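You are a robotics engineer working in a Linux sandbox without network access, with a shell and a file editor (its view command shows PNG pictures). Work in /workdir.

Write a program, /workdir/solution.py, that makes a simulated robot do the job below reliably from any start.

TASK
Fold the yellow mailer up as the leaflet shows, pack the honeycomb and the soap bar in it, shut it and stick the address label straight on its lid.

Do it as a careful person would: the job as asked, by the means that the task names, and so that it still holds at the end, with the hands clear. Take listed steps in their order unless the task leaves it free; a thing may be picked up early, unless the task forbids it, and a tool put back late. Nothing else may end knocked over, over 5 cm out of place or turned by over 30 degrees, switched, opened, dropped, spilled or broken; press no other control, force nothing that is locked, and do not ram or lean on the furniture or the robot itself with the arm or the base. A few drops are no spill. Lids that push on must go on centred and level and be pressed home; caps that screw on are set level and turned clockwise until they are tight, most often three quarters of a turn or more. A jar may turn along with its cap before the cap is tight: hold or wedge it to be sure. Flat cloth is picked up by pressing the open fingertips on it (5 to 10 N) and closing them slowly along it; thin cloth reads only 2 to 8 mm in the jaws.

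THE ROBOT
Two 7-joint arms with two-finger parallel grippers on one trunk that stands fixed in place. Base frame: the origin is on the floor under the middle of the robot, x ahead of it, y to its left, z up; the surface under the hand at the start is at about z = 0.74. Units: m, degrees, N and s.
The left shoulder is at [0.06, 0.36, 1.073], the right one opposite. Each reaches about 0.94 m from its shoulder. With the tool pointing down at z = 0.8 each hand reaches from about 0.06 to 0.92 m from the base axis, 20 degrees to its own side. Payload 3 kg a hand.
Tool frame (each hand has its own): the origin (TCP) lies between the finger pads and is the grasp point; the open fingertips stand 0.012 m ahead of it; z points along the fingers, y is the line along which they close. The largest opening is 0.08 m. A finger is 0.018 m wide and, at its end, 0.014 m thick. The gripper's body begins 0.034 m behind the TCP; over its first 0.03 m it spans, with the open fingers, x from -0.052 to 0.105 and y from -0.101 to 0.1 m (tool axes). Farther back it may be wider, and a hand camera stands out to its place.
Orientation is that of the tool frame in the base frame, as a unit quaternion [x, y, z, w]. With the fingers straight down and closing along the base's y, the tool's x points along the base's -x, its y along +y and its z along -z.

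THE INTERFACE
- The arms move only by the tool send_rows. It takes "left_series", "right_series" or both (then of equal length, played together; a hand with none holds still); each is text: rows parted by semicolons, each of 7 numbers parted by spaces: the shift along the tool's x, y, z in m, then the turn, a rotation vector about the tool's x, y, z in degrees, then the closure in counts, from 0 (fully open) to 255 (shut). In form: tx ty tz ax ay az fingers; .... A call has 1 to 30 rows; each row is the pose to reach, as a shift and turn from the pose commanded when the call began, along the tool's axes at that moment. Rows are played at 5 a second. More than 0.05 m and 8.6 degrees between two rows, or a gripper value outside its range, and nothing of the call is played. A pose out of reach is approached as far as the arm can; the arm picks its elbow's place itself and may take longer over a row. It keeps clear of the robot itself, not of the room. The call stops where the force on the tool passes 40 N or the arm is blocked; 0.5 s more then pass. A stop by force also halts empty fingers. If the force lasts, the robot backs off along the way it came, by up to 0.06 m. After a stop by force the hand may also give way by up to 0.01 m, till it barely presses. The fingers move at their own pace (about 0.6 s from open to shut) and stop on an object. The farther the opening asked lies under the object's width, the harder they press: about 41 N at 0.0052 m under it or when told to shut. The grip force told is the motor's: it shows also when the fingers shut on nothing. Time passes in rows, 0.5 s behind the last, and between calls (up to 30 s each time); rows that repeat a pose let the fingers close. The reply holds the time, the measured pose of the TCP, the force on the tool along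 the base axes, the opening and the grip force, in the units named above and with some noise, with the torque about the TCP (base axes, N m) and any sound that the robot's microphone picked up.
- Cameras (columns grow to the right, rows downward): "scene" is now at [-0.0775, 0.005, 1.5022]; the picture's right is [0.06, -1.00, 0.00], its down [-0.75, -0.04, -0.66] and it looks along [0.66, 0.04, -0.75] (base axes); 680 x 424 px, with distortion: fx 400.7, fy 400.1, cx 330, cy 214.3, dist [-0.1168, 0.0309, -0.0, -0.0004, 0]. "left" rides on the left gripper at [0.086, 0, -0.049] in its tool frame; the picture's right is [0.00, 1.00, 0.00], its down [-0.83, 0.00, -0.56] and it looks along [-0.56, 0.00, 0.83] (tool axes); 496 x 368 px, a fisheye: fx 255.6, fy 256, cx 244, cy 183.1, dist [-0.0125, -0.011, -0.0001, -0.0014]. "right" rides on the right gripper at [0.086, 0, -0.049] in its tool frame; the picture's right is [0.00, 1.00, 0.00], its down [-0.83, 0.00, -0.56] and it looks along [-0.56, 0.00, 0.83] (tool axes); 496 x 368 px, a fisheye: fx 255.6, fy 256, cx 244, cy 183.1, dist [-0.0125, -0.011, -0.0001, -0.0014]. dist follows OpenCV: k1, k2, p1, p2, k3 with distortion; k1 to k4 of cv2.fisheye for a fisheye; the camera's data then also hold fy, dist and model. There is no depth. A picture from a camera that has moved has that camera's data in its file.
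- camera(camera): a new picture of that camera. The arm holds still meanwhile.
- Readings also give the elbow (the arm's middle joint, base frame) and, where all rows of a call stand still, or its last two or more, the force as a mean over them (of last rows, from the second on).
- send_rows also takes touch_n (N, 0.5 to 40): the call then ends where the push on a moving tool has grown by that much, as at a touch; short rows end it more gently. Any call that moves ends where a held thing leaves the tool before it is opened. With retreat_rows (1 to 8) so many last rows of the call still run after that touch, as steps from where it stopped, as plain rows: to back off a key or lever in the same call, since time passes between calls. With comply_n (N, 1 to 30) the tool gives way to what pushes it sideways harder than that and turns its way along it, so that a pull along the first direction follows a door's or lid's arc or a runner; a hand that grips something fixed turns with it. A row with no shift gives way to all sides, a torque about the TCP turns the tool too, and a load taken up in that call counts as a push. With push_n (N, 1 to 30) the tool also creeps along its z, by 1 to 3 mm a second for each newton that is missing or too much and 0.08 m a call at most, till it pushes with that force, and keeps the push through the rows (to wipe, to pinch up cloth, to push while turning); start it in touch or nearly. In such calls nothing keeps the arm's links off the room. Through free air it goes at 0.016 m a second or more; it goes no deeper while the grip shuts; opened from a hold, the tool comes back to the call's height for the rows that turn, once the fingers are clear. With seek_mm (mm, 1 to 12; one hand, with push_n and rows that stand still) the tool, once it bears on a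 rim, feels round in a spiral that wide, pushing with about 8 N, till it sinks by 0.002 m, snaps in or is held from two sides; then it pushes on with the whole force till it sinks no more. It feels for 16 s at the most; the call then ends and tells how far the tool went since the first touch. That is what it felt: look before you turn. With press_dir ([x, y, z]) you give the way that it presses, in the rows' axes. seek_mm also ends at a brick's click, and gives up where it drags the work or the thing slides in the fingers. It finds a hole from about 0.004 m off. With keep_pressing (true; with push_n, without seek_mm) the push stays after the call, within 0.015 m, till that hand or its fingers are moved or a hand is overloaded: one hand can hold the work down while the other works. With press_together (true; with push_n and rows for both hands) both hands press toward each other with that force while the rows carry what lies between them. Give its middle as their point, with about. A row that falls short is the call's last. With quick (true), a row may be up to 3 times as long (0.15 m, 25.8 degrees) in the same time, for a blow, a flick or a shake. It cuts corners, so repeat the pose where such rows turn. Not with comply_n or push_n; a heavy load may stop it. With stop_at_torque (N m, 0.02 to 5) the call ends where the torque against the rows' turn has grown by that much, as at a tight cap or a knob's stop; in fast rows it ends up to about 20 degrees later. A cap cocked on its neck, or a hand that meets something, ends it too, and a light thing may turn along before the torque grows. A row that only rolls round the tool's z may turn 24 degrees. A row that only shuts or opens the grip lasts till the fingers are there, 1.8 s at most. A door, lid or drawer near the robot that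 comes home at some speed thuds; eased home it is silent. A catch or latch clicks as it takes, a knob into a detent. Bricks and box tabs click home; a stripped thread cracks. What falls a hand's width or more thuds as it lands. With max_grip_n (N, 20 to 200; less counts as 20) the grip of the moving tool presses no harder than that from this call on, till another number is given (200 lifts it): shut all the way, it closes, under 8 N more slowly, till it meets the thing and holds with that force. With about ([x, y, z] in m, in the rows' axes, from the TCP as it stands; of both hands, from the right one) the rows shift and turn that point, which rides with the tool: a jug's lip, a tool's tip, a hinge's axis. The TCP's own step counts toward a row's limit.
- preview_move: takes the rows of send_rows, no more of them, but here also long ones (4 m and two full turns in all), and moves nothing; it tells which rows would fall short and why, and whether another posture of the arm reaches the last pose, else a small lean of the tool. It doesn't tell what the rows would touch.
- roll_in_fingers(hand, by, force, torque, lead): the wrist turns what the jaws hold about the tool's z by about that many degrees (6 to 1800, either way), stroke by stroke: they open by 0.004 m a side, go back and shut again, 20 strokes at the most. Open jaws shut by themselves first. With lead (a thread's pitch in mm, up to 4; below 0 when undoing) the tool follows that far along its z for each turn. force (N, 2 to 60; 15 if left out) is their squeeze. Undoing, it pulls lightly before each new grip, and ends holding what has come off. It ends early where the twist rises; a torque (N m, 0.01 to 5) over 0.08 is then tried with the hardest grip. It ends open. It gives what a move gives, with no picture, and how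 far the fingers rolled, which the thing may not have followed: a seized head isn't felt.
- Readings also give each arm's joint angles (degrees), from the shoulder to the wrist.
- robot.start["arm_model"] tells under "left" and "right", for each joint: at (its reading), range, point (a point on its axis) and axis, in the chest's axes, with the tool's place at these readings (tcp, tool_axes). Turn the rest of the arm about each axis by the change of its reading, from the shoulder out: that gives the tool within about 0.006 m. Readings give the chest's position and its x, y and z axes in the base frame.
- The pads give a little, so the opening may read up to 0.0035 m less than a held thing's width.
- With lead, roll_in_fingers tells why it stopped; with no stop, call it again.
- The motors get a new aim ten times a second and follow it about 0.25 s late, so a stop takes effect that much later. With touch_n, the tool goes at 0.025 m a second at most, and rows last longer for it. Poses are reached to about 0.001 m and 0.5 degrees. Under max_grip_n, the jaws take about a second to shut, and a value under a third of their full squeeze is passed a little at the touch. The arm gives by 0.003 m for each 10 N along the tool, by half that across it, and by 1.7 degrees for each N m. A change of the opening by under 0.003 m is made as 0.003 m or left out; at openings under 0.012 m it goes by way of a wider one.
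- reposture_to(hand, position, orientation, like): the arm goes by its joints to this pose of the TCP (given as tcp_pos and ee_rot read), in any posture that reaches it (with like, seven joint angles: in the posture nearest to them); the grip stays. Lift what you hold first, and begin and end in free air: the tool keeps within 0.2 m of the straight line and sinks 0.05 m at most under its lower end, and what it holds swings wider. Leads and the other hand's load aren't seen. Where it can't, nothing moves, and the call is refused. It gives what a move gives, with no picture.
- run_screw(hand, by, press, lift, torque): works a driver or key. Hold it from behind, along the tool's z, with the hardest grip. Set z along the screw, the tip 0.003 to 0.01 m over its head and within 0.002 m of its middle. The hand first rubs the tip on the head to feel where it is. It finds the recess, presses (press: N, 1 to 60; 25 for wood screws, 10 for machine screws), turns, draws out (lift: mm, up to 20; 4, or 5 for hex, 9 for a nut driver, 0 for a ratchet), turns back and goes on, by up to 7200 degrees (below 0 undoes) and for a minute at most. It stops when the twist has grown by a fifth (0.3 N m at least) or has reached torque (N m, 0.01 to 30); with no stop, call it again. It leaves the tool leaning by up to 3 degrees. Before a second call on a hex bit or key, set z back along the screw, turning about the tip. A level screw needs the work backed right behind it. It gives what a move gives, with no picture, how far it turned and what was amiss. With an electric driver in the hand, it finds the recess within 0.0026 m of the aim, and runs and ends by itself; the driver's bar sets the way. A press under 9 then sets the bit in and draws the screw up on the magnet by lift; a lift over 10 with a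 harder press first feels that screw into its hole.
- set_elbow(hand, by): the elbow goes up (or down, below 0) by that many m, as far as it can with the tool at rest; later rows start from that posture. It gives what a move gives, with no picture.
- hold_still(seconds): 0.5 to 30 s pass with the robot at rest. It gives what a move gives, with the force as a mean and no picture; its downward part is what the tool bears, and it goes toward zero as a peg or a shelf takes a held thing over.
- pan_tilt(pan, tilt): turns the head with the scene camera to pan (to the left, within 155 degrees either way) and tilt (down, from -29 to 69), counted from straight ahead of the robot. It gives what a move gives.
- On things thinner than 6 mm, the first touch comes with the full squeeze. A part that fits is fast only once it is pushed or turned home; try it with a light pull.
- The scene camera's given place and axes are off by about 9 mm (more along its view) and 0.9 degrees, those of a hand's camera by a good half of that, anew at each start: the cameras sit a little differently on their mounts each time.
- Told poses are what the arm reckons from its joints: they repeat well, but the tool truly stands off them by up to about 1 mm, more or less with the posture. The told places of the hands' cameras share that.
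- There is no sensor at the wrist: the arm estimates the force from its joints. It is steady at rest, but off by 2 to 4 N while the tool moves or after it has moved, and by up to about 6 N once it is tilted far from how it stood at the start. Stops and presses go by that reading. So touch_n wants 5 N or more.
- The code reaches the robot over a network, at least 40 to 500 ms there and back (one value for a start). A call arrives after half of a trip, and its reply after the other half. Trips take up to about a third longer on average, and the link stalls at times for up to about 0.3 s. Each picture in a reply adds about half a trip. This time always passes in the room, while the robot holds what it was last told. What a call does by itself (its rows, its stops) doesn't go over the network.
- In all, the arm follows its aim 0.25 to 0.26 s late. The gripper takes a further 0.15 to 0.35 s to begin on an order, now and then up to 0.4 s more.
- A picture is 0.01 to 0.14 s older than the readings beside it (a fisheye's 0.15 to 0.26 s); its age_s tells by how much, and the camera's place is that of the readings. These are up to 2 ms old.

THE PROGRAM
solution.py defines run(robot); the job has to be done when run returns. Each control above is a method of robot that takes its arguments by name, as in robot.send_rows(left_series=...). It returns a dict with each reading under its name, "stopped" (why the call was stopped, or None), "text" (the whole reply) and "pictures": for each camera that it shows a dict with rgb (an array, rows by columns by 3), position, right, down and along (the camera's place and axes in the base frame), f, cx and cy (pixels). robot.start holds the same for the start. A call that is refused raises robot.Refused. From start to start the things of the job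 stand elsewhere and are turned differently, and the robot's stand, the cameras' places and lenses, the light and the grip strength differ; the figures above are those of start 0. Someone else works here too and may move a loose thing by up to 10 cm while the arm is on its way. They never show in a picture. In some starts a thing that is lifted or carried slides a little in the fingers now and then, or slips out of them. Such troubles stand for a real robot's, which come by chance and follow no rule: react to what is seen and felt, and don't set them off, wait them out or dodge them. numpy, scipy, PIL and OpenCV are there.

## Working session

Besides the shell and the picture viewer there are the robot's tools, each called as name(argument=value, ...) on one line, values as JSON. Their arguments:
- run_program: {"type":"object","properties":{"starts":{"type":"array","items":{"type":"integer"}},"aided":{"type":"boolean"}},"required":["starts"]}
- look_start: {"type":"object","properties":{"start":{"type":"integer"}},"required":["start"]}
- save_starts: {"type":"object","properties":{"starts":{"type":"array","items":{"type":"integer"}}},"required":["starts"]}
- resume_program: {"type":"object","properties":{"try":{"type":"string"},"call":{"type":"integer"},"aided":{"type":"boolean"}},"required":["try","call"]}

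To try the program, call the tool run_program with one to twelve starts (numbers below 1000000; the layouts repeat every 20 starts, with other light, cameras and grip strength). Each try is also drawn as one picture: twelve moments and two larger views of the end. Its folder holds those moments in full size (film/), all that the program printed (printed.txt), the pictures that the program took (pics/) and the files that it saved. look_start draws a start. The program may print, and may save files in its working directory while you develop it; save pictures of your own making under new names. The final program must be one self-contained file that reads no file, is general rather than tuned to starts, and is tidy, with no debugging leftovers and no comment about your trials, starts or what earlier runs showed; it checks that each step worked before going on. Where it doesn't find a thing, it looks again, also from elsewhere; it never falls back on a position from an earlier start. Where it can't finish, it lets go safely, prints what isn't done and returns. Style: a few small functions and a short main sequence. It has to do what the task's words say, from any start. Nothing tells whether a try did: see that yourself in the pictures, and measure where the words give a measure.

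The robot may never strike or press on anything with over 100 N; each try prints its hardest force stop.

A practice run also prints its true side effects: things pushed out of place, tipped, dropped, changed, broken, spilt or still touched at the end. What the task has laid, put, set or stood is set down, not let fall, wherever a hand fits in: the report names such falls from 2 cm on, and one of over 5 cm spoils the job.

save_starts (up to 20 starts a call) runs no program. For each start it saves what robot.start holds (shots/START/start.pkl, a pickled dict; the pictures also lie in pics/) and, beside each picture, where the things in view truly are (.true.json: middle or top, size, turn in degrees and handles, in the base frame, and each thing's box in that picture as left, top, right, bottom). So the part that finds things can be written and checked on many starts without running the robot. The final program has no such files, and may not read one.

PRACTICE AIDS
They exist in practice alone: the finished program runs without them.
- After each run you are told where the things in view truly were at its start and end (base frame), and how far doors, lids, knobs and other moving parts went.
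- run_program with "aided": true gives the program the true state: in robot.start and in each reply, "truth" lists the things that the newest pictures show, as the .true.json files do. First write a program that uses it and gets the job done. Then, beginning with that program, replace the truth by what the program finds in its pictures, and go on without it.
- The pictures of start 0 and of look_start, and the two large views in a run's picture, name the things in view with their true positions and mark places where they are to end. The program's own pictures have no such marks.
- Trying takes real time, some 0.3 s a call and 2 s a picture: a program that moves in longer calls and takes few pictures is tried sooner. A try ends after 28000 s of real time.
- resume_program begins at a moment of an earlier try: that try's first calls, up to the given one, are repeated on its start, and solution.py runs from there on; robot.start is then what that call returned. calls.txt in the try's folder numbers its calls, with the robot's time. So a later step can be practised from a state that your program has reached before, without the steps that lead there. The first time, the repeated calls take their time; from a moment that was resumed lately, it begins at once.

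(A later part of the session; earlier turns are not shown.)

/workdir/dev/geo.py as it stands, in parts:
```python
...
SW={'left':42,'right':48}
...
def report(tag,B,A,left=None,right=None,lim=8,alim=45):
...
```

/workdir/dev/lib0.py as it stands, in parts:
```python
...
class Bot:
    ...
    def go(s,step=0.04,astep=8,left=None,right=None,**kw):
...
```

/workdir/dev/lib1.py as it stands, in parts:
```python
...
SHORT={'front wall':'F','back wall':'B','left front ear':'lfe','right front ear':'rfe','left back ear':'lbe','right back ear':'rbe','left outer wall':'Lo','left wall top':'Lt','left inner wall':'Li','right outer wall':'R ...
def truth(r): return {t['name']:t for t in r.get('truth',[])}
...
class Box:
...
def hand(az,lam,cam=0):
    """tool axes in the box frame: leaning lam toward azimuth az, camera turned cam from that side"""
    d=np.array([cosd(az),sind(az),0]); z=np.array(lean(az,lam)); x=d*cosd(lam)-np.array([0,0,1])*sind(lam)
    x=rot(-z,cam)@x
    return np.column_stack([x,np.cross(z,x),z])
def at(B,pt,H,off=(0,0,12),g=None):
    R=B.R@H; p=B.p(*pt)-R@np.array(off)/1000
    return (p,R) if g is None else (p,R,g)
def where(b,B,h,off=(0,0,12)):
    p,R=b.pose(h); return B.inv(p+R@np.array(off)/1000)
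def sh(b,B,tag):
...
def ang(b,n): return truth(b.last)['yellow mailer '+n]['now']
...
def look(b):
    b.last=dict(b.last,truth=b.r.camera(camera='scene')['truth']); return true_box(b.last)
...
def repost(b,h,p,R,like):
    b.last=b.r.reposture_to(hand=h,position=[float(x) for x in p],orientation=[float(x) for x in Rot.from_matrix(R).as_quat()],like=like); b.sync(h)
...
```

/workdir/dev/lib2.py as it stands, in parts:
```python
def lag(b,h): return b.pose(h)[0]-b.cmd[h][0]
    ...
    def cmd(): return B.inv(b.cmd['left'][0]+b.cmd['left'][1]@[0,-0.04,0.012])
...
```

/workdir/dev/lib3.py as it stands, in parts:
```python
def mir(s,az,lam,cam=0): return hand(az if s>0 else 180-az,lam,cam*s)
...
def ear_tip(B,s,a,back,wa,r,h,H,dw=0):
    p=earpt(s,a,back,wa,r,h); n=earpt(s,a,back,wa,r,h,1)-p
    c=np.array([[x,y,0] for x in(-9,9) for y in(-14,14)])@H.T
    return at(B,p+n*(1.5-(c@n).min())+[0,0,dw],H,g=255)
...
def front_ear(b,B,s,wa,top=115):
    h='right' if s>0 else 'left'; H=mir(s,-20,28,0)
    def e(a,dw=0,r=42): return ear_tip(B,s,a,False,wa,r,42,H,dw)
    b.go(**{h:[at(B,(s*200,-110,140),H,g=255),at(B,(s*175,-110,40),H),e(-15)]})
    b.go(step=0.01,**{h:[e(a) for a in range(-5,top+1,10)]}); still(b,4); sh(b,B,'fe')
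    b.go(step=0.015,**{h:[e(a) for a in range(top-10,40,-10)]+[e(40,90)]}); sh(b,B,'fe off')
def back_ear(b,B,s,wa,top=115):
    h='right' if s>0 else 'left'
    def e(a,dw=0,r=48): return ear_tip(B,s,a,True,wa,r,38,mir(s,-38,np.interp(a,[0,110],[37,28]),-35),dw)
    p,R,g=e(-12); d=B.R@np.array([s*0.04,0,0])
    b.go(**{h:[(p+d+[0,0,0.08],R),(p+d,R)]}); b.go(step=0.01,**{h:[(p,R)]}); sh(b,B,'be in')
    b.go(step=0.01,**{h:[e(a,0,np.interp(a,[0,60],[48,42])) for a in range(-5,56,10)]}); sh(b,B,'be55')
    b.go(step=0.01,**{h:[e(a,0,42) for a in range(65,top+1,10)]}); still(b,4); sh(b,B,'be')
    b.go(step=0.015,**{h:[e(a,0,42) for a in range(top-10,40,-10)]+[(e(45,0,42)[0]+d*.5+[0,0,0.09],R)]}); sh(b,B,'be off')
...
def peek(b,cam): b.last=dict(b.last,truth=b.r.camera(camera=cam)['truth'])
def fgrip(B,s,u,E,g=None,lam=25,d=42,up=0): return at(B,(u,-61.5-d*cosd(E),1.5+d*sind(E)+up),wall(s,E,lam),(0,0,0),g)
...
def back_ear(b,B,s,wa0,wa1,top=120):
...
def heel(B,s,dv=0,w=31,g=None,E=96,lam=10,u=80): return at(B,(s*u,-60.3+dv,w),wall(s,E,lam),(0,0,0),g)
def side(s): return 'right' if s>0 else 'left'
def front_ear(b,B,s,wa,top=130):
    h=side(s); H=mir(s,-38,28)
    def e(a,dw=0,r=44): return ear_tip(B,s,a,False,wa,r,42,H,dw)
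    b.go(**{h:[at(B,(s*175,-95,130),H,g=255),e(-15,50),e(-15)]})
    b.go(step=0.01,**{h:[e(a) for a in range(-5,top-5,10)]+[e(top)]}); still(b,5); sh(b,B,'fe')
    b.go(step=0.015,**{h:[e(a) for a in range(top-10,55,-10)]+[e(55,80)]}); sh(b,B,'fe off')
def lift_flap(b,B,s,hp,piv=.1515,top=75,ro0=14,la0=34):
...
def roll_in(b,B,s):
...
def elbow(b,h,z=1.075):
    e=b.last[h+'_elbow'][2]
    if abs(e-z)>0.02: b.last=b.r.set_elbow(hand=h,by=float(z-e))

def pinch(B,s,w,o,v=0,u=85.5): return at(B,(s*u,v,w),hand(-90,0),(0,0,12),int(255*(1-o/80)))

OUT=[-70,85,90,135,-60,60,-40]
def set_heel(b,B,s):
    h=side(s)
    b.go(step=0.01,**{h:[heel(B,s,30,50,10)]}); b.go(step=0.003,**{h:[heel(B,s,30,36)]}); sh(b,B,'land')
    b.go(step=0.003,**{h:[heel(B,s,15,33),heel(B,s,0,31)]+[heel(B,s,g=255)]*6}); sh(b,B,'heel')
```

```bash
cd /workdir; for f in e22 e26 e27 e28; do echo "=== $f"; cat dev/$f.py; done; echo; cat dev/geo.py; cat dev/g9.py; ls dev runs
```

```text
=== e22
def run(robot):
    b=Bot(robot); home(b)
    B=look(b)
    if not lift_front(b,B): return
    b.go(step=0.02,left=[gp(B,58,0,60)])
    creep(b,'left',gp(B,30,0,60),0.002)
    s=(where(b,B,'left',(0,0,0))[2]-0.7)/sind(60); print('s',s)
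    b.go(left=[gp(B,s,0,60)],right=[at(B,(55,210,60),H2,LOW),at(B,(55,210,10),H2,LOW)])
    b.go(step=0.004,right=[at(B,(55,210,-3),H2,LOW)])
    EE=lambda x:60+x*.4
    b.go(step=0.02,left=[gp(B,s,x,EE(x),dr=3) for x in range(5,106,5)])
    b.go(right=[at(B,(55,210,30),H2,LOW),at(B,(200,210,150),H2,LOW),at(B,(330,100,260),HH,LOW)])
    b.go(step=0.02,left=[gp(B,s,x,EE(x),dr=4) for x in range(110,136,5)]); still(b,10); sh(b,B,'top')
    b.go(step=0.02,left=[gp(B,s,x,EE(x),dr=2) for x in range(130,-1,-5)]); sh(b,B,'down')
    b.go(left=[gp(B,s,0,112)]); still(b,10); sh(b,B,'F112')
    b.go(left=[gp(B,s,0,63)]); b.go(left=[gp(B,s,0,63,150)]*4); sh(b,B,'open')
=== e26
def run(robot):
    b=Bot(robot); b.grip['right']=255
    B=Box(0.473,0.157,-90)
    def pn(w,o): return pinch(B,-1,w,o)
    def hl(dv,w,g=None): return heel(B,1,dv,w,g,E=96)
    b.go(left=[pn(27,24),pn(27,18),pn(27,13),pn(27,13),pn(27,13)]); sh(b,B,'pinch'); print(b.last['left_opening'])
    b.go(right=[heel(B,1,0,32,10)]*4+[hl(0,48),hl(20,48)]); sh(b,B,'open')
    b.go(step=0.002,right=[hl(20,33)]); sh(b,B,'land')
    for dv,w in ((10,32),(0,31)):
        b.go(step=0.003,right=[hl(dv,w)]); sh(b,B,'drag%d'%dv)
    b.go(right=[hl(0,31,255)]*6); sh(b,B,'shut'); print(b.last['right_opening'])
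    for w in (21,18,15,13):
        b.go(step=0.002,left=[pn(w,13)]*2); sh(b,B,'w%d'%w)
    b.go(left=[pn(13,0)]*4); sh(b,B,'tight'); print(b.last['left_opening'])
    b.go(left=[pn(13,30)]*3+[pn(30,30)]); sh(b,B,'let go')
    b.go(right=[hl(0,32,10)]*4+[hl(0,100,10)],left=[pn(120,30)]); peek(b,'scene'); peek(b,'left'); sh(b,B,'free')
=== e27
def run(robot):
    b=Bot(robot); b.grip['left']=255; b.grip['right']=255
    B=Box(0.47,0.15,-90)
    b.go(right=[at(B,(180,-30,200),hand(0,10))])
    repost(b,'right',*at(B,(180,-30,200),hand(0,10)),OUT); elbow(b,'right')
    b.go(left=[fgrip(B,-1,-55,90,d=44)],right=[heel(B,1,30,100,10)])
    set_heel(b,B,1)
    b.go(left=[fgrip(B,-1,-55,90,150,d=44)]*4+[fgrip(B,-1,-55,90,d=44,up=80),at(B,(-170,-60,180),hand(180,0))]); sh(b,B,'free')
    repost(b,'left',*at(B,(-220,0,180),hand(180,10)),OUT); sh(b,B,'repost')
    back_ear(b,B,-1,88,88,133)
    front_ear(b,B,-1,91,133)
    lift_flap(b,B,-1,lambda C:heel(C,1,g=255),top=85)
    if ang(b,'left outer wall')<20: return
    roll_in(b,B,-1)
=== e28
def run(robot):
    b=Bot(robot); b.grip['left']=255; b.grip['right']=255
    B=Box(0.47,0.148,-90); s=-1
    H=mir(s,-60,15)
    def e(a,dw=0,r=44): return ear_tip(B,s,a,False,92,r,44,H,dw)
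    b.go(left=[e(55,60),e(55)]); b.go(step=0.01,left=[e(a) for a in range(65,136,10)]); sh(b,B,'135')
    for a in (142,149,156,163):
        b.go(step=0.01,left=[e(a)]*3); sh(b,B,'%d'%a)
        if -(B.R.T@lag(b,'left'))[1]<-0.004: break
    still(b,8)
    b.go(step=0.015,left=[e(a) for a in range(140,55,-10)]+[e(55,80)]); sh(b,B,'off')
    b.go(right=[heel(B,1,0,36,255,92)]); sh(b,B,'eased')

"""offline clearance model; lengths mm, box frame"""
import pickle, numpy as np, cv2
from scipy.spatial import cKDTree
from scipy.optimize import least_squares
exec(open('/workdir/dev/lib0.py').read()); exec(open('/workdir/dev/lib1.py').read())
AM=pickle.load(open('/workdir/shots/0/start.pkl','rb'))['arm_model']
CH=np.array([0,0,1.073])
def joints(h):
    m=AM[h]; return [{k:m[k][i] for k in ('at','range','point','axis')} for i in range(7)]
def fk(h,q):
    R=np.eye(3); t=np.zeros(3); T=[]
    for j,a in zip(joints(h),q):
        ax=R@np.array(j['axis']); pt=R@np.array(j['point'])+t
        Q=rot(ax,a-j['at']); R=Q@R; t=Q@(t-pt)+pt; T.append((pt+CH,ax))
    m=AM[h]; return R@np.array(m['tcp'])+t+CH, R@np.array(m['tool_axes']).T, T
SW={'left':42,'right':48}
def swivel(h,T):
    S=T[1][0].copy(); S=T[0][0]+T[0][1]*((T[1][0]-T[0][0])@T[0][1])
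    t=np.linalg.lstsq(np.c_[T[4][1],-T[5][1]],T[5][0]-T[4][0],rcond=None)[0]; W=T[4][0]+T[4][1]*t[0]
    d=unit(W-S); n=T[3][1]; out=unit(np.cross([0,0,1],d))*(1 if h=='left' else -1); up=unit(np.array([0,0,1])-d*d[2])
    e=unit(np.cross(n,d)); e=e*np.sign(e@(T[3][0]-S-n*(n@(T[3][0]-S))))
    return np.degrees(np.arctan2(e@out,e@up))
def ik(h,p,R,q0=None):
    J=joints(h); lo=np.array([j['range'][0] for j in J]); hi=np.array([j['range'][1] for j in J])
    def f(q):
        a,A,T=fk(h,q); return np.r_[(a-p)*1000,Rot.from_matrix(A@R.T).as_rotvec(degrees=True)*3,(swivel(h,T)-SW[h])*0.05]
    best=None
    for s0 in ([q0] if q0 is not None else [np.array([-30,55,60,125,-50,60,a]) for a in (-60,30,-150)]):
        s=least_squares(f,np.clip(s0,lo+4,hi-4),bounds=(lo+3,hi-3),max_nfev=60)
        if best is None or s.cost<best.cost: best=s
        if s.cost<0.01: break
    return best.x,np.linalg.norm(best.fun[:6])
def hull(lo,hi,z0,z1,d=5):
    """surface points of a frustum with rectangles lo=(x0,x1,y0,y1) at z0 and hi at z1"""
    P=[]; n=max(2,int(abs(z1-z0)/d)+1)
    for i,t in enumerate(np.linspace(0,1,n)):
        x0,x1,y0,y1=np.array(lo)*(1-t)+np.array(hi)*t
        X,Y=np.meshgrid(np.linspace(x0,x1,max(2,int(abs(x1-x0)/d)+1)),np.linspace(y0,y1,max(2,int(abs(y1-y0)/d)+1)))
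        m=np.ones(X.shape,bool)
        if 0<i<n-1: m[1:-1,1:-1]=False
        P.append(np.c_[X[m],Y[m],np.full(m.sum(),z0+(z1-z0)*t)])
    return np.vstack(P)
def cyl(a,b,r,d=8):
    a,b=np.array(a,float),np.array(b,float); F=frame(b-a,np.array([.31,.57,.76])); P=[]
    for t in np.linspace(0,1,max(2,int(np.linalg.norm(b-a)/d))):
        for rr in ([r] if 0<t<1 else np.arange(r,1,-d)):
            th=np.linspace(0,6.283,max(4,int(6.283*rr/d))); P.append(a+(b-a)*t+rr*(np.outer(np.cos(th),F[:,0])+np.outer(np.sin(th),F[:,1])))
    return np.vstack(P)
RIG={'body':hull((-18,18,-100,100),(-28,28,-100,100),-34,-100),'conn':hull((-52,-28,-14,14),(-52,-28,-14,14),-42,-80),
     'cam':np.vstack([hull((75,105,-12,12),(75,105,-12,12),-45,-80),cyl((25,0,-90),(90,0,-75),7,5)]),
     'l7':np.vstack([cyl((0,0,-100),(0,0,-160),44),cyl((0,40,-125),(0,90,-125),20)])}
def handpts(o):
    f=[hull((-9,9,s*o/2,s*(o/2+14)),(-10,10,s*o/2,s*(o/2+26)),12,-20,2) for s in (1,-1)]+[hull((-10,10,s*o/2,s*(o/2+26)),(-10,10,s*o/2,s*(o/2+26)),-20,-34,4) for s in (1,-1)]
    return dict(RIG,fin=np.vstack(f))
def armpts(B,h,pose,o):
    p,R=pose[:2]; q,err=ik(h,p,R); _,_,T=fk(h,q)
    out={k:(p*1000+v@R.T) for k,v in handpts(o).items()}
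    def meet(a,b):
        s=np.linalg.lstsq(np.c_[a[1],-b[1]],b[0]-a[0],rcond=None)[0]; return (a[0]+a[1]*s[0])*1000
    W=meet(T[4],T[5]); a6=T[5][1]; a5=T[4][1]; z=R[:,2]; top=p*1000-207*z
    a6=a6*SG[h]; a5=a5*np.sign(a5@(W-T[3][0]*1000))
    out['l6']=np.vstack([cyl(W-45*a6,W+40*a6,48),cyl(top+50*z,top-75*z,44)])
    out['l5']=np.vstack([cyl(W+40*a6,W+125*a6,48),cyl(W+90*a6,W+80*a6-150*a5,32),cyl(W+30*a6-160*a5,W-330*a5,58)])
    return {k:(v-B.o*1000)@B.R for k,v in out.items()},q,err
SG={h:-np.sign(fk(h,[0,0,0,120,0,60,0])[2][5][1][1]) for h in ('left','right')}; SG['right']*=-1
def poly(P,d=2.5):
    P=np.array(P,float); lo,hi=P.min(0),P.max(0); X,Y=np.meshgrid(np.arange(lo[0],hi[0]+.1,d),np.arange(lo[1],hi[1]+.1,d)); G=np.c_[X.ravel(),Y.ravel()]
    G=G[[cv2.pointPolygonTest(P.astype(np.float32),(float(a),float(b)),False)>=0 for a,b in G]]
    E=np.vstack([np.linspace(a,b,int(np.linalg.norm(b-a)/1.5)+2) for a,b in zip(P,np.roll(P,1,0))]); G=np.vstack([G,E])
    return np.c_[G,np.full(len(G),1.5)]
def rect(u0,u1,v0,v1): return poly([(u0,v0),(u1,v0),(u1,v1),(u0,v1)])
PAN={'base':(None,None,None,rect(-88.5,88.5,-61.5,61.5)),'F':('base',(0,-61.5),(-1,0),rect(-85,85,-123.5,-61.5)),'B':('base',(0,61.5),(1,0),rect(-85,85,61.5,124)),
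     'lid':('B',(0,124),(1,0),rect(-77,77,124,244)),'tuck':('lid',(0,244),(1,0),poly([(-72,244),(72,244),(72,287),(60,299),(-60,299),(-72,287)]))}
for s,n,N in ((1,'r','R'),(-1,'l','L')):
    m=lambda P:poly([(s*a,b) for a,b in P])
    PAN[n+'fe']=('F',(s*85,0),(0,-s),m([(85,-65),(142,-65),(142,-105),(117,-119),(85,-120)]))
    PAN[n+'be']=('B',(s*85,0),(0,-s),m([(85,65),(142,65),(142,106),(117,120),(85,121)]))
    PAN[n+'w']=('lid',(s*77,0),(0,-s),m([(77,126),(100,137),(118,157),(131,178),(131,218),(77,236)]))
    PAN[N+'o']=('base',(s*88.5,0),(0,-s),m([(88.5,-62.5),(151.5,-62.5),(151.5,62.5),(88.5,62.5)]))
    PAN[N+'t']=(N+'o',(s*151.5,0),(0,-s),m([(151.5,-59),(158.5,-59),(158.5,59),(151.5,59)]))
    PAN[N+'i']=(N+'t',(s*158.5,0),(0,-s),m([(158.5,-58.5),(219,-56),(219,56),(158.5,58.5)]))
def place(n,P,A):
    P=np.asarray(P,float)
    while PAN[n][0]:
        par,o,ax,_=PAN[n]; o=np.array([*o,1.5]); P=(P-o)@rot((*ax,0),A.get(n,0)).T+o; n=par
    return P
def card(A): return {n:place(n,PAN[n][3],A) for n in PAN}
def gap(a,b): return cKDTree(b).query(a,distance_upper_bound=60)[0].min()
SHOWQ=False
def report(tag,B,A,left=None,right=None,lim=8,alim=45):
    C=card(A) if A is not None else {}; S={}; s=tag+':'
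    for h,x in (('left',left),('right',right)):
        if x is None: continue
        S[h],q,err=armpts(B,h,x[0],x[1])
        if SHOWQ: s+=' %s%s'%(h[0],str(np.round(q).astype(int).tolist()).replace(' ',''))
        if err>2: s+=' %s UNREACH %.0f q%s'%(h[0],err,np.round(q).astype(int).tolist())
        for k,v in S[h].items():
            if v[:,2].min()<lim: s+=' %s.%s/table %.0f'%(h[0],k,v[:,2].min())
            for n,c in C.items():
                g=gap(c,v)-1.5
                if g<lim: s+=' %s.%s/%s %.0f'%(h[0],k,n,g)
    if len(S)==2:
        L=sorted((gap(a,b),k,m) for k,a in S['left'].items() for m,b in S['right'].items())
        s+=' | '+' '.join('%s-%s %.0f'%(k,m,g) for g,k,m in L[:2] if g<alim)
    print(s); return C,S
def draw(C,S,path):
    im=np.full((520,1560,3),255,np.uint8)
    for i,(ex,ey,oy) in enumerate((((1,0,0),(0,1,0),260),((1,0,0),(0,0,1),480),((0,1,0),(0,0,1),480))):
        ez=np.cross(ex,ey); P=[];K=[]
        for n,c in C.items(): P.append(c); K.append(np.tile((0,170+hash(n)%70,230),(len(c),1)))
        for h in S:
            for k,v in S[h].items(): P.append(v); K.append(np.tile((200,60,0) if h=='left' else (0,0,190),(len(v),1))*(1 if k in('fin','body','l6') else .55))
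        P=np.vstack(P);K=np.vstack(K);o=np.argsort(P@ez); P,K=P[o],K[o]
        x=(P@ex*.8+260).astype(int); y=(oy-P@ey*.8).astype(int); m=(x>=0)&(x<519)&(y>=0)&(y<519)
        for dx,dy in((0,0),(1,0),(0,1)): im[y[m]+dy,x[m]+520*i+dx]=K[m]
    cv2.imwrite(path,im)
exec(open('/workdir/dev/geo.py').read()); exec(open('/workdir/dev/lib2.py').read()); exec(open('/workdir/dev/lib3.py').read())
B=Box(0.47,0.15,-90); SHOWQ=False
def flt(s): 
    return s
for az,lam in ((-45,25),(-35,30),(-55,25)):
  for a in (-12,45,90,120,135):
    H=mir(-1,az,lam); e=ear_tip(B,-1,a,False,91,44,42,H)
    report('F az%d a%d'%(az,a),B,{'F':91,'B':88,'lbe':75,'lfe':max(a,0)},(e,0),(heel(B,1),3),lim=0.01,alim=60)
    report('      ',B,{'F':91,'B':88,'lbe':75,'lfe':max(a,0)},(e,0),None,lim=10)
for az,lam in ((-72,18),(-60,24),(-55,30)):
    a=133;e=ear_tip(B,-1,a,True,88,45,43,mir(-1,az,lam))
    report('B az%d'%az,B,None,(e,0),(heel(B,1),3),lim=0.01,alim=60)
    report('      ',B,{'F':91,'B':88,'lbe':a,'lfe':0},(e,0),None,lim=12)
for psi,tho in ((130,85),(165,90),(180,90),(210,90),(240,90),(270,90)):
    a,c=roll_pts(psi,tho); R=jaws(B,-1,a,c,0); o=80*(1-R[2]/255)
    report('psi%d'%psi,B,None,(R,o),(heel(B,1),3),lim=6,alim=70)
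    report('      ',B,{'F':91,'B':88,'lbe':90,'lfe':90,'Lo':tho,'Lt':(psi-tho)/2,'Li':(psi-tho)/2},(R,o),None,lim=8)
dev:
e1.py
e10.py
e11.py
e12.py
e13.py
e14.py
e15.py
e16.py
e17.py
e18.py
e19.py
e2.py
e20.py
e21.py
e22.py
e23.py
e24.py
e25.py
e26.py
e27.py
e28.py
e3.py
e4.py
e5.py
e6.py
e7.py
e8.py
e9.py
g1.py
g2.py
g3.py
g4.py
g5.py
g6.py
g7.py
g8.py
g9.py
geo.py
k1.py
kin.py
lib0.py
lib1.py
lib2.py
lib3.py
v1.py
vis0.py

runs:
002_start0
003_start0
004_start0
005_start0
006_start0
007_start0
008_start18
009_start18
010_start8
011_start0
012_start8
013_start8
014_start0
015_start0
016_start0
017_start0
018_start0
019_start0
020_start0
021_start0
022_start0
023_start0
024_start0
025_start0
026_start0
027_start0
028_start0
029_start0
030_start0
031_start0
032_start0
033_start0
034_start0
035_start0
036_start0
037_start0
038_start0
039_start0
040_start0
041_start10
041_start20
041_start6
042_start1
043_start0
044_start0
045_start0
046_start0
047_start0
048_start0
049_start0
050_start0
```

```bash
cd /workdir; ls start0 start0/pics runs/050_start0 runs/049_start0; cat runs/050_start0/printed.txt | tail -30; tail -8 runs/050_start0/calls.txt | cut -c1-200; sed -n 100,106p runs/049_start0/calls.txt | cut -c1-200; ls *.png dev/*.png 2>/dev/null
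```

```text
runs/049_start0:
calls.txt
film
film.png
printed.txt
solution.py

runs/050_start0:
calls.txt
film
film.png
printed.txt
solution.py

start0:
pics

start0/pics:
000_left.json
000_left.png
000_right.json
000_right.png
000_scene.json
000_scene.png
135     l e[0,0,0] F[-4,0,2] r e[0,0,0] F[3,-1,11] F=92 B=89 lfe=134 lbe=75 rbe=76 Ro=1 Rt=1 Ri=1 lw=-2 | [0.469, 0.148, 0.742] y-90 t1
142     l e[0,0,0] F[-3,-1,2] r e[0,0,0] F[3,-1,11] F=92 B=89 lfe=142 lbe=75 rbe=76 Ro=1 Rt=1 Ri=1 lw=-2 | [0.469, 0.148, 0.742] y-90 t1
149     l e[0,0,0] F[-4,0,2] r e[0,0,0] F[3,-1,11] F=92 B=89 lfe=149 lbe=75 rbe=76 Ro=1 Rt=1 Ri=1 lw=-2 | [0.469, 0.148, 0.742] y-90 t1
156     l e[0,0,0] F[0,0,2] r e[0,0,0] F[2,-1,11] F=92 B=89 lfe=156 lbe=75 rbe=76 Ro=1 Rt=1 Ri=1 lw=-2 | [0.469, 0.148, 0.742] y-90 t1
163     l e[0,0,0] F[-1,1,3] r e[0,0,0] F[3,-1,11] F=92 B=89 lfe=163 lbe=75 rbe=76 Ro=1 Rt=1 Ri=1 lid=-14 | [0.469, 0.148, 0.742] y-90 t1
off     l e[0,0,0] F[0,-4,0] r e[0,0,0] F[2,-1,11] F=92 B=89 lfe=110 lbe=75 rbe=76 Ro=1 Rt=1 Ri=1 lw=-2 | [0.469, 0.148, 0.742] y-90 t1
eased   l e[0,1,0] F[0,-4,0] r e[-1,-1,-2] F[-1,-1,6] F=92 B=89 lfe=110 lbe=75 rbe=76 Ro=1 Rt=1 Ri=1 lw=-2 | [0.468, 0.146, 0.742] y-89 t0
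105 224.9 s send_rows
106 226.2 s send_rows
107 227.4 s send_rows
108 228.7 s send_rows
109 229.9 s send_rows
110 238.6 s hold_still
111 242.5 s send_rows
112 243.3 s send_rows
100 212.0 s send_rows
101 213.1 s send_rows
102 216.8 s hold_still
103 220.0 s send_rows
```

View /workdir/start0/pics/000_scene.png

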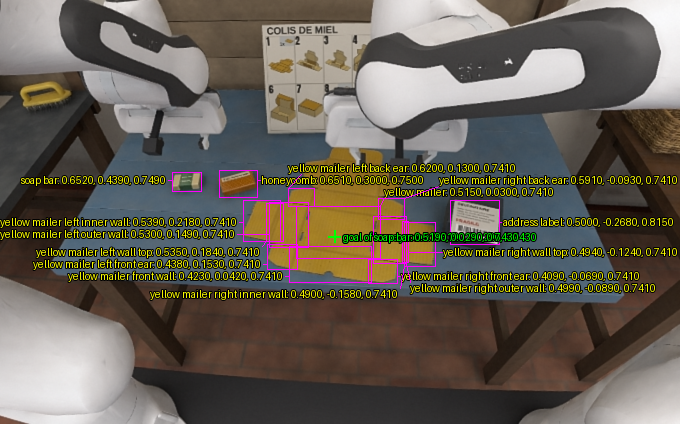

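```bash
cd /workdir; cat > dev/g10.py <<'E'
exec(open('/workdir/dev/geo.py').read()); exec(open('/workdir/dev/lib2.py').read()); exec(open('/workdir/dev/lib3.py').read())
B=Box(0.47,0.15,-90); SW={'left':80,'right':80}
for a,r,h,az,lam in ((133,45,43,-72,18),(148,45,43,-72,18),(148,32,47,-72,20),(148,32,47,-65,20),(148,25,47,-65,22),(148,32,47,-80,22)):
    e=ear_tip(B,-1,a,True,89,r,h,mir(-1,az,lam))
    report('B %s'%str((a,r,h,az,lam)),B,None,(e,0),(heel(B,1),3),lim=0.01,alim=60)
    report('      ',B,{'F':91,'B':89,'lbe':a,'lfe':0},(e,0),None,lim=12)
for a,r,h,az,lam in ((133,44,42,-38,28),(148,44,42,-38,28),(148,34,45,-38,28),(148,34,45,-60,15),(148,34,45,-20,20)):
    e=ear_tip(B,-1,a,False,92,r,h,mir(-1,az,lam))
    report('F %s'%str((a,r,h,az,lam)),B,None,(e,0),(heel(B,1),3),lim=0.01,alim=60)
    report('      ',B,{'F':92,'B':89,'lbe':88,'lfe':a},(e,0),None,lim=12)
E
python3 dev/g10.py
```

```text
B (133, 45, 43, -72, 18): | body-conn 16 body-l7 33
      : l.conn/lid 8 l.conn/lw 11 l.fin/lbe 0
B (148, 45, 43, -72, 18): | body-conn 8 body-l7 24
      : l.body/lw 10 l.conn/lid -0 l.cam/F 10 l.fin/lbe 0
B (148, 32, 47, -72, 20): | body-conn 21 body-l7 37
      : l.body/lw 8 l.conn/lid -0 l.conn/lw 5 l.cam/F 9 l.cam/lfe 10 l.fin/lbe 0
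B (148, 32, 47, -65, 20): | body-conn 24 body-l7 39
      : l.body/lw -1 l.conn/lid -0 l.conn/lw 8 l.cam/lfe 9 l.fin/B 12 l.fin/lbe 0
B (148, 25, 47, -65, 22): | body-conn 31 body-l7 46
      : l.body/lw -0 l.conn/lid -1 l.conn/lw 1 l.cam/lfe 5 l.fin/B 8 l.fin/lid 12 l.fin/lbe 0 l.fin/lw 11
B (148, 32, 47, -80, 22): | body-conn 18 body-l7 32
      : l.conn/lid -1 l.conn/lw 1 l.cam/F 7 l.cam/lfe 9 l.fin/lbe 0
F (133, 44, 42, -38, 28): | body-conn 56
      : l.body/F 9 l.fin/F 6 l.fin/lfe -1 l.fin/lbe 11
F (148, 44, 42, -38, 28): | body-conn 51
      : l.body/F 9 l.body/lw 11 l.fin/F 1 l.fin/lfe -1
F (148, 34, 45, -38, 28): | 
      : l.fin/F -1 l.fin/lfe -1
F (148, 34, 45, -60, 15): | body-conn 15 body-l7 37
      : l.fin/F 6 l.fin/lfe -1
F (148, 34, 45, -20, 20): | 
      : l.body/lw -1 l.fin/F 3 l.fin/lfe -1
```

```bash
cd /workdir
cat >> dev/lib3.py <<'E'
KB=np.array([(-12,54,34,0,39),(25,54,34,0,39),(60,48,36,-15,35),(90,46,40,-42,26),(115,40,44,-62,20),(135,35,46,-72,20),(155,32,47,-72,20)])
E
cat > dev/e29.py <<'E'
def run(robot):
    b=Bot(robot); b.grip['left']=255; b.grip['right']=255
    B=Box(0.47,0.15,-90)
    b.go(right=[at(B,(180,-30,200),hand(0,10))])
    repost(b,'right',*at(B,(180,-30,200),hand(0,10)),OUT); elbow(b,'right')
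    b.go(left=[fgrip(B,-1,-55,90,d=44)],right=[heel(B,1,30,100,10)])
    set_heel(b,B,1)
    b.go(left=[fgrip(B,-1,-55,90,150,d=44)]*4+[fgrip(B,-1,-55,90,d=44,up=80),at(B,(-170,-60,180),hand(180,0))]); sh(b,B,'free')
    repost(b,'left',*at(B,(-220,0,180),hand(180,10)),OUT); sh(b,B,'repost')
    back_ear(b,B,-1,88,88,150)
    front_ear(b,B,-1,91,145)
    lift_flap(b,B,-1,lambda C:heel(C,1,g=255),top=85)
    if ang(b,'left outer wall')<20: return
    roll_in(b,B,-1)
E
cat dev/lib0.py dev/lib1.py dev/lib2.py dev/lib3.py dev/e29.py > solution.py
```

```text
(no output)
```

resume_program(try="043_start0", call=72, aided=true)

```text
start 0: the program ran to its end; ended at 239 s after 38 calls; force stops 0; side effects: hp box front is still touched; hp box right front ear is still touched; hp box left inner is still touched; hp box right back ear is still touched; hp box left roll is still touched; picture: runs/051_start0/film.png
truly, at the start (base frame, m): yellow mailer middle [0.515, 0.03, 0.741], turned -97.0 degrees; honeycomb middle [0.651, 0.3, 0.75], turned 115.0 degrees; yellow mailer inside top [0.519, 0.029, 0.743], turned -97.0 degrees; soap bar middle [0.652, 0.439, 0.749], turned 99.0 degrees; address label middle [0.5, -0.268, 0.815], turned -104.0 degrees; yellow mailer left inner wall middle [0.539, 0.218, 0.741], turned to 0.0 degrees (shut 90.0, open 0.0); yellow mailer left wall top middle [0.535, 0.184, 0.741], turned to 0.0 degrees (shut 90.0, open 0.0); yellow mailer left outer wall middle [0.53, 0.149, 0.741], turned to 0.0 degrees (shut 90.0, open 0.0); yellow mailer right front ear middle [0.409, -0.069, 0.741], turned to -0.0 degrees (shut 90.0, open 0.0); yellow mailer left front ear middle [0.438, 0.153, 0.741], turned to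 -0.0 degrees (shut 90.0, open 0.0); yellow mailer right outer wall middle [0.499, -0.089, 0.741], turned to 0.0 degrees (shut 90.0, open 0.0); yellow mailer front wall middle [0.423, 0.042, 0.741], turned to 0.0 degrees (shut 90.0, open 0.0); yellow mailer left back ear middle [0.62, 0.13, 0.741], turned to 0.0 degrees (shut 90.0, open 0.0); yellow mailer right wall top middle [0.494, -0.124, 0.741], turned to 0.0 degrees (shut 90.0, open 0.0); yellow mailer right inner wall middle [0.49, -0.158, 0.741], turned to 0.0 degrees (shut 90.0, open 0.0); yellow mailer right back ear middle [0.591, -0.093, 0.741], turned to 0.0 degrees (shut 90.0, open 0.0)
truly, at the end (base frame, m): yellow mailer middle [0.47, 0.148, 0.742], turned -90.0 degrees; honeycomb middle [0.651, 0.3, 0.75], turned 115.0 degrees; yellow mailer inside top [0.474, 0.148, 0.743], turned -90.0 degrees; address label middle [0.5, -0.268, 0.815], turned -104.0 degrees; yellow mailer left outer wall middle [0.47, 0.236, 0.773], turned to 89.9 degrees (shut 90.0, open 0.0); yellow mailer left inner wall middle [0.47, 0.229, 0.776], turned to 110.3 degrees (shut 90.0, open 0.0); yellow mailer left wall top middle [0.471, 0.233, 0.806], turned to 69.0 degrees (shut 90.0, open 0.0); yellow mailer left front ear middle [0.437, 0.233, 0.771], turned to 89.6 degrees (shut 90.0, open 0.0); yellow mailer left back ear middle [0.504, 0.233, 0.771], turned to 89.6 degrees (shut 90.0, open 0.0); yellow mailer right front ear middle [0.409, 0.035, 0.772], turned to 0.7 degrees (shut 90.0, open 0.0); yellow mailer front wall middle [0.409, 0.148, 0.773], turned to 91.4 degrees (shut 90.0, open 0.0); yellow mailer right outer wall middle [0.47, 0.028, 0.742], turned to 0.8 degrees (shut 90.0, open 0.0); yellow mailer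 right back ear middle [0.504, 0.057, 0.771], turned to 77.2 degrees (shut 90.0, open 0.0); yellow mailer right wall top middle [0.47, -0.007, 0.743], turned to 1.3 degrees (shut 90.0, open 0.0); yellow mailer back wall middle [0.531, 0.147, 0.773], turned to 91.3 degrees (shut 90.0, open 0.0); yellow mailer left lid wing middle [0.543, 0.248, 0.864], turned to -0.0 degrees (shut 90.0, open 0.0)
truly, parts that move: yellow mailer left inner wall turns from 90 (shut) to 0 (open) degrees: 0 at the start, 0 to 110.3 on the way, 110.3 at the end; yellow mailer left wall top turns from 90 (shut) to 0 (open) degrees: 0 at the start, -0.1 to 69 on the way, 69 at the end; yellow mailer left outer wall turns from 90 (shut) to 0 (open) degrees: 0 at the start, 0 to 90.4 on the way, 89.9 at the end; yellow mailer right front ear turns from 90 (shut) to 0 (open) degrees: -0 at the start, -0.3 to 0.7 on the way, 0.7 at the end; yellow mailer left front ear turns from 90 (shut) to 0 (open) degrees: -0 at the start, -0 to 155.4 on the way, 89.6 at the end; yellow mailer right outer wall turns from 90 (shut) to 0 (open) degrees: 0 at the start, 0 to 2.3 on the way, 0.8 at the end; yellow mailer front wall turns from 90 (shut) to 0 (open) degrees: 0 at the start, 0 to 92.6 on the way, 91.4 at the end; yellow mailer left back ear turns from 90 (shut) to 0 (open) degrees: 0 at the start, 0 to 151.2 on the way, 89.6 at the end
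1] r e[-1,1,4] F[1,0,10] F=92 B=89 lbe=92 rbe=74 Ro=1 lw=-1 | [0.469, 0.149, 0.743] y-89 t1
be      l e[0,0,-1] F[-2,-2,2] r e[-1,1,4] F[1,0,10] F=92 B=89 lbe=151 rbe=74 Ro=1 lid=-13 lw=-1 | [0.469, 0.148, 0.742] y-90 t1
be off  l e[0,0,-1] F[-1,-3,0] r e[-1,1,4] F[0,0,10] F=92 B=89 lbe=88 rbe=75 Ro=1 lw=-1 | [0.469, 0.148, 0.742] y-90 t1
fe      l e[0,0,0] F[0,-1,4] r e[0,1,3] F[6,0,8] F=92 B=90 lfe=154 lbe=88 rbe=75 Ro=1 lw=-1 | [0.47, 0.147, 0.742] y-90 t0
fe off  l e[1,0,-1] F[0,-1,-1] r e[0,1,4] F[3,1,9] F=92 B=90 lfe=122 lbe=88 rbe=75 Ro=1 lw=-1 | [0.47, 0.148, 0.742] y-90 t0
rolled  l e[1,0,0] F[0,-3,1] r e[0,0,2] F[1,-2,6] F=93 B=90 lfe=122 rbe=74 Ro=2 Rt=8 Ri=2 | [0.467, 0.144, 0.773] y-89 t13
under   l e[0,0,0] F[-2,0,3] r e[1,0,2] F[4,-1,5] F=93 B=91 lfe=121 lbe=88 rbe=74 Lo=3 Lt=2 Li=2 Ro=2 Rt=7 Ri=2 | [0.468, 0.142, 0.771] y-89 t12
th15    l e[1,0,0] F[-3,0,-1] r e[0,0,2] F[5,-1,6] F=93 B=91 lfe=121 lbe=88 rbe=74 Lo=12 Lt=7 Li=7 Ro=2 Rt=4 Ri=1 | [0.468, 0.145, 0.76] y-90 t7
th30    l e[0,0,0] F[-3,0,2] r e[0,0,3] F[3,0,8] F=93 B=91 lfe=121 lbe=88 rbe=74 Lo=22 Lt=10 Li=9 Ro=1 Rt=1 Ri=1 | [0.467, 0.146, 0.744] y-89 t1
th85    l e[-5,2,3] F[-15,1,5] r e[1,0,4] F[10,-2,8] F=92 lfe=121 rfe=1 lbe=89 rbe=80 Lo=74 Lt=6 Li=6 Ro=2 Rt=1 Ri=1 lw=5 | [0.472, 0.144, 0.744] y-92 t2
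flap off l e[0,0,0] F[1,-2,0] r e[1,1,4] F[5,-1,8] F=92 B=91 lfe=121 rfe=1 rbe=79 Lo=39 Lt=1 Li=1 Ro=1 Rt=1 Ri=1 | [0.472, 0.145, 0.743] y-91 t1
turned  l e[1,0,-1] F[-1,-1,0] r e[0,1,4] F[4,-1,8] F=92 B=91 lfe=121 rfe=1 lbe=88 rbe=79 Lo=39 Lt=1 Li=1 Ro=1 Rt=1 Ri=1 | [0.471, 0.146, 0.743] y-91 t1
150     l e[0,0,0] F[-3,-1,3] r e[0,1,4] F[5,-2,7] F=92 B=91 lfe=120 rfe=1 lbe=90 rbe=79 Lo=90 Lt=40 Li=14 Ro=1 Rt=1 | [0.471, 0.146, 0.743] y-91 t1
180 o55 f0 l e[0,0,0] F[-1,-3,6] r e[0,1,3] F[5,-1,7] F=92 B=91 lfe=120 rfe=1 lbe=90 rbe=78 Lo=90 Lt=66 Li=20 Ro=1 Rt=1 | [0.471, 0.146, 0.742] y-91 t0
210 o48 f1 l e[1,0,0] F[1,1,3] r e[0,0,3] F[4,-2,8] F=91 B=91 lfe=90 rfe=1 lbe=90 rbe=78 Lo=90 Lt=67 Li=55 Ro=1 Rt=1 | [0.471, 0.146, 0.742] y-91 t0
240 o33 f0 l e[1,0,-1] F[2,-2,2] r e[0,0,4] F[3,-1,8] F=91 B=91 lfe=90 rfe=1 lbe=90 rbe=78 Lo=90 Lt=68 Li=86 Ro=1 Rt=1 | [0.47, 0.147, 0.742] y-90 t0
255 o22 f1 l e[0,0,0] F[2,-1,4] r e[0,0,4] F[3,-2,8] F=91 B=91 lfe=90 rfe=1 lbe=90 rbe=77 Lo=90 Lt=68 Li=100 Ro=1 Rt=1 | [0.47, 0.147, 0.742] y-90 t0
270 o11 f1 l e[2,0,2] F[6,-1,5] r e[-1,0,3] F[1,-2,8] F=91 B=91 lfe=90 rfe=1 lbe=90 rbe=77 Lo=90 Lt=69 Li=110 Ro=1 Rt=1 | [0.47, 0.148, 0.742] y-90 t0
```

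```bash
cd /workdir; tail -3 runs/051_start0/calls.txt; cat > dev/e30.py <<'E'
def fine(b,tag):
    T=truth(b.last); print(tag,' '.join('%s=%.1f'%(SHORT[k],T['yellow mailer '+k]['now']) for k in ('front wall','back wall','left outer wall','left wall top','left inner wall','left front ear','left back ear') if 'yellow mailer '+k in T),'o%.1f'%(b.last['left_opening']*1000))
def run(robot):
    b=Bot(robot); b.grip['right']=255
    B=Box(0.47,0.148,-90)
    b.cmd['right']=heel(Box(0.47,0.15,-90),1)
    def pn(w,o): return pinch(B,-1,w,o)
    peek(b,'left'); print(where(b,B,'left'))
    b.go(left=[pn(21,16)]*4); sh(b,B,'loose'); fine(b,'')
    for w in (19,17,15,13,11):
        b.go(step=0.002,left=[pn(w,16)]*2); sh(b,B,'w%d'%w); fine(b,'')
    peek(b,'left'); peek(b,'right')
    b.go(left=[pn(11,0)]*5); sh(b,B,'tight'); fine(b,'')
    b.go(left=[pn(11,30)]*3+[pn(30,30)]); sh(b,B,'let go'); fine(b,''); peek(b,'left')
E
cat dev/lib0.py dev/lib1.py dev/lib2.py dev/lib3.py dev/e30.py > solution.py
```

```text
108 235.3 s send_rows
109 236.8 s send_rows
110 239.1 s send_rows
```

resume_program(try="051_start0", call=110, aided=true)

```text
start 0: the program ran to its end; ended at 250 s after 12 calls; force stops 2, the hardest at 46 N; side effects: hp box front is still touched; hp box right front ear is still touched; picture: runs/052_start0/film.png
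truly, at the start (base frame, m): yellow mailer middle [0.515, 0.03, 0.741], turned -97.0 degrees; honeycomb middle [0.651, 0.3, 0.75], turned 115.0 degrees; yellow mailer inside top [0.519, 0.029, 0.743], turned -97.0 degrees; soap bar middle [0.652, 0.439, 0.749], turned 99.0 degrees; address label middle [0.5, -0.268, 0.815], turned -104.0 degrees; yellow mailer left inner wall middle [0.539, 0.218, 0.741], turned to 0.0 degrees (shut 90.0, open 0.0); yellow mailer left wall top middle [0.535, 0.184, 0.741], turned to 0.0 degrees (shut 90.0, open 0.0); yellow mailer left outer wall middle [0.53, 0.149, 0.741], turned to 0.0 degrees (shut 90.0, open 0.0); yellow mailer right front ear middle [0.409, -0.069, 0.741], turned to -0.0 degrees (shut 90.0, open 0.0); yellow mailer left front ear middle [0.438, 0.153, 0.741], turned to -0.0 degrees (shut 90.0, open 0.0); yellow mailer right outer wall middle [0.499, -0.089, 0.741], turned to 0.0 degrees (shut 90.0, open 0.0); yellow mailer front wall middle [0.423, 0.042, 0.741], turned to 0.0 degrees (shut 90.0, open 0.0); yellow mailer left back ear middle [0.62, 0.13, 0.741], turned to 0.0 degrees (shut 90.0, open 0.0); yellow mailer right wall top middle [0.494, -0.124, 0.741], turned to 0.0 degrees (shut 90.0, open 0.0); yellow mailer right inner wall middle [0.49, -0.158, 0.741], turned to 0.0 degrees (shut 90.0, open 0.0); yellow mailer right back ear middle [0.591, -0.093, 0.741], turned to 0.0 degrees (shut 90.0, open 0.0)
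truly, at the end (base frame, m): yellow mailer middle [0.471, 0.148, 0.742], turned -90.0 degrees; honeycomb middle [0.651, 0.3, 0.75], turned 115.0 degrees; yellow mailer inside top [0.475, 0.148, 0.743], turned -90.0 degrees; soap bar middle [0.652, 0.439, 0.749], turned 99.0 degrees; address label middle [0.5, -0.268, 0.815], turned -104.0 degrees; yellow mailer left outer wall middle [0.471, 0.237, 0.773], turned to 89.6 degrees (shut 90.0, open 0.0); yellow mailer left inner wall middle [0.471, 0.23, 0.774], turned to 87.5 degrees (shut 90.0, open 0.0); yellow mailer left wall top middle [0.471, 0.233, 0.805], turned to 91.9 degrees (shut 90.0, open 0.0); yellow mailer left front ear middle [0.437, 0.233, 0.772], turned to 89.6 degrees (shut 90.0, open 0.0); yellow mailer right front ear middle [0.41, 0.036, 0.772], turned to 0.2 degrees (shut 90.0, open 0.0); yellow mailer left back ear middle [0.506, 0.233, 0.773], turned to 89.5 degrees (shut 90.0, open 0.0); yellow mailer front wall middle [0.41, 0.148, 0.773], turned to 91.2 degrees (shut 90.0, open 0.0); yellow mailer right outer wall middle [0.471, 0.028, 0.742], turned to 0.6 degrees (shut 90.0, open 0.0); yellow mailer right back ear middle [0.508, 0.055, 0.773], turned to 72.4 degrees (shut 90.0, open 0.0); yellow mailer right wall top middle [0.471, -0.007, 0.743], turned to 1.2 degrees (shut 90.0, open 0.0); yellow mailer back wall middle [0.534, 0.148, 0.773], turned to 87.7 degrees (shut 90.0, open 0.0)
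truly, parts that move: yellow mailer left inner wall turns from 90 (shut) to 0 (open) degrees: 0 at the start, 0 to 110.3 on the way, 87.5 at the end; yellow mailer left wall top turns from 90 (shut) to 0 (open) degrees: 0 at the start, -0.1 to 91.9 on the way, 91.9 at the end; yellow mailer left outer wall turns from 90 (shut) to 0 (open) degrees: 0 at the start, 0 to 90.4 on the way, 89.6 at the end; yellow mailer right front ear turns from 90 (shut) to 0 (open) degrees: -0 at the start, -0.3 to 0.7 on the way, 0.2 at the end; yellow mailer left front ear turns from 90 (shut) to 0 (open) degrees: -0 at the start, -0 to 155.4 on the way, 89.6 at the end; yellow mailer right outer wall turns from 90 (shut) to 0 (open) degrees: 0 at the start, 0 to 2.3 on the way, 0.6 at the end; yellow mailer front wall turns from 90 (shut) to 0 (open) degrees: 0 at the start, 0 to 92.6 on the way, 91.2 at the end; yellow mailer left back ear turns from 90 (shut) to 0 (open) degrees: 0 at the start, 0 to 151.2 on the way, 89.5 at the end
[-84.9759   0.072   22.1002]
loose   l e[0,0,1] F[6,-2,8] r e[-1,0,3] F[1,-1,7] F=91 B=91 lfe=90 rfe=1 lbe=90 rbe=77 Lo=90 Lt=69 Li=108 Ro=1 Rt=1 | [0.47, 0.148, 0.742] y-90 t0
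 F=91.4 B=91.3 Lo=89.8 Lt=69.1 Li=107.6 lfe=89.6 lbe=89.6 o16.2
w19     l e[0,0,3] F[5,-4,14] r e[-1,0,3] F[1,-1,6] F=91 B=91 lfe=90 rfe=1 lbe=90 rbe=77 Lo=90 Lt=70 Li=107 Ro=1 Rt=1 | [0.47, 0.148, 0.742] y-90 t0
 F=91.4 B=91.3 Lo=89.8 Lt=69.6 Li=107.2 lfe=89.6 lbe=89.6 o16.0
w17     l e[0,0,5] F[4,-5,20] r e[-1,0,3] F[1,-1,6] F=91 B=91 lfe=90 rfe=1 lbe=90 rbe=77 Lo=90 Lt=70 Li=107 Ro=1 Rt=1 | [0.47, 0.148, 0.741] y-90 t0
 F=91.4 B=91.3 Lo=89.8 Lt=69.6 Li=107.1 lfe=89.6 lbe=89.6 o16.0
w15     l e[0,0,7] F[3,-7,27] r e[-1,0,3] F[0,0,6] F=91 B=91 lfe=90 rfe=1 lbe=90 rbe=77 Lo=90 Lt=70 Li=107 Ro=1 Rt=1 | [0.47, 0.148, 0.741] y-90 t0
 F=91.4 B=91.3 Lo=89.8 Lt=69.7 Li=107.0 lfe=89.6 lbe=89.6 o16.0
w13     l e[0,0,9] F[2,-8,33] r e[-1,0,3] F[0,0,5] F=91 B=91 lfe=90 rfe=1 lbe=90 rbe=77 Lo=90 Lt=70 Li=107 Ro=1 Rt=1 | [0.47, 0.148, 0.741] y-90 t0
 F=91.4 B=91.3 Lo=89.8 Lt=69.8 Li=107.0 lfe=89.6 lbe=89.6 o16.0
w11     l e[0,0,0] F[3,0,6] r e[0,0,0] F[0,1,0] F=91 B=88 lfe=90 rfe=0 lbe=90 rbe=73 Lo=90 Lt=70 Li=105 Ro=1 Rt=1 | [0.471, 0.148, 0.742] y-90 t0
      ! stopped in row 3 (left hand): the force on the tool passed its limit at 42 N (the readings are from after the stop); the commanded pose is now the measured one
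 F=91.3 B=87.8 Lo=89.6 Lt=69.9 Li=105.3 lfe=89.6 lbe=89.5 o16.0
tight   l e[0,0,0] F[0,-1,4] r e[0,0,0] F[0,-1,0] F=91 B=87 lfe=90 lbe=90 rbe=72 Lo=90 Lt=71 Li=109 Ro=1 Rt=1 | [0.471, 0.148, 0.742] y-90 t0
      ! stopped in row 3 (left hand): the force on the tool passed its limit at 46 N (the readings are from after the stop); the commanded pose is now the measured one
 F=91.2 B=87.1 Lo=90.0 Lt=70.8 Li=109.3 lfe=89.6 lbe=89.6 o9.2
let go  l e[0,0,-1] F[0,-1,2] r e[0,0,0] F[2,-3,2] F=91 B=88 lfe=90 lbe=90 rbe=72 Lo=90 Lt=92 Li=88 Ro=1 Rt=1 | [0.471, 0.148, 0.742] y-90 t0
      ! heard: click, click
 F=91.2 B=87.7 Lo=89.6 Lt=91.9 Li=87.5 lfe=89.6 lbe=89.5 o30.2
```

```bash
cd /workdir
cat >> dev/lib3.py <<'E'
def heard(b): return ''.join(l for l in b.last['text'].split('\n') if 'heard' in l).count('click')
def click_home(b,B,s):
    h=side(s); n=0
    def pn(w,o): return pinch(B,s,w,o)
    for o in (11,20):
        for w in np.arange(20,9,-1.5):
            b.go(**{h:[pn(w,o)]*2}); n+=heard(b); sh(b,B,'w%.0f o%.0f'%(w,b.last[h+'_opening']*1000))
            if n>=2 or lag(b,h)[2]>0.008 or b.last['stopped']: break
        if n>=2: break
        b.go(**{h:[pn(23,o)]*2}); b.go(**{h:[pn(23,0)]*5}); n+=heard(b); sh(b,B,'tight'); b.go(**{h:[pn(23,20)]*3})
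    b.go(**{h:[pn(22,30)]*3+[pn(90,30)]}); sh(b,B,'clicks %d'%n)
    return n>=2
E
cat > dev/e31.py <<'E'
def run(robot):
    b=Bot(robot); b.grip['right']=255
    B=Box(0.471,0.148,-90)
    def hp(C,g=255,up=0): return fgrip(C,-1,-55,90,g,lam=18,d=46,up=up)
    b.go(left=[pinch(B,-1,100,30),hp(B,150,70)]); elbow(b,'left')
    b.go(left=[hp(B,150)]); b.go(left=[hp(B)]*5); sh(b,B,'hold')
    b.go(right=[heel(B,1,0,34,10)]*4+[heel(B,1,0,110,10),at(B,(200,-30,170),hand(0,10))]); sh(b,B,'free')
    back_ear(b,B,1,88,88,150)
    front_ear(b,B,1,91,138)
    lift_flap(b,B,1,hp,piv=.09,top=80)
    if ang(b,'right outer wall')<20: return
    roll_in(b,B,1)
    click_home(b,B,1)
    b.go(left=[hp(B,150)]*4+[hp(B,150,100)]); look(b); sh(b,B,'end')
E
cat dev/lib0.py dev/lib1.py dev/lib2.py dev/lib3.py dev/e31.py > solution.py; tail -1 runs/052_start0/calls.txt
```

```text
122 250.3 s camera
```

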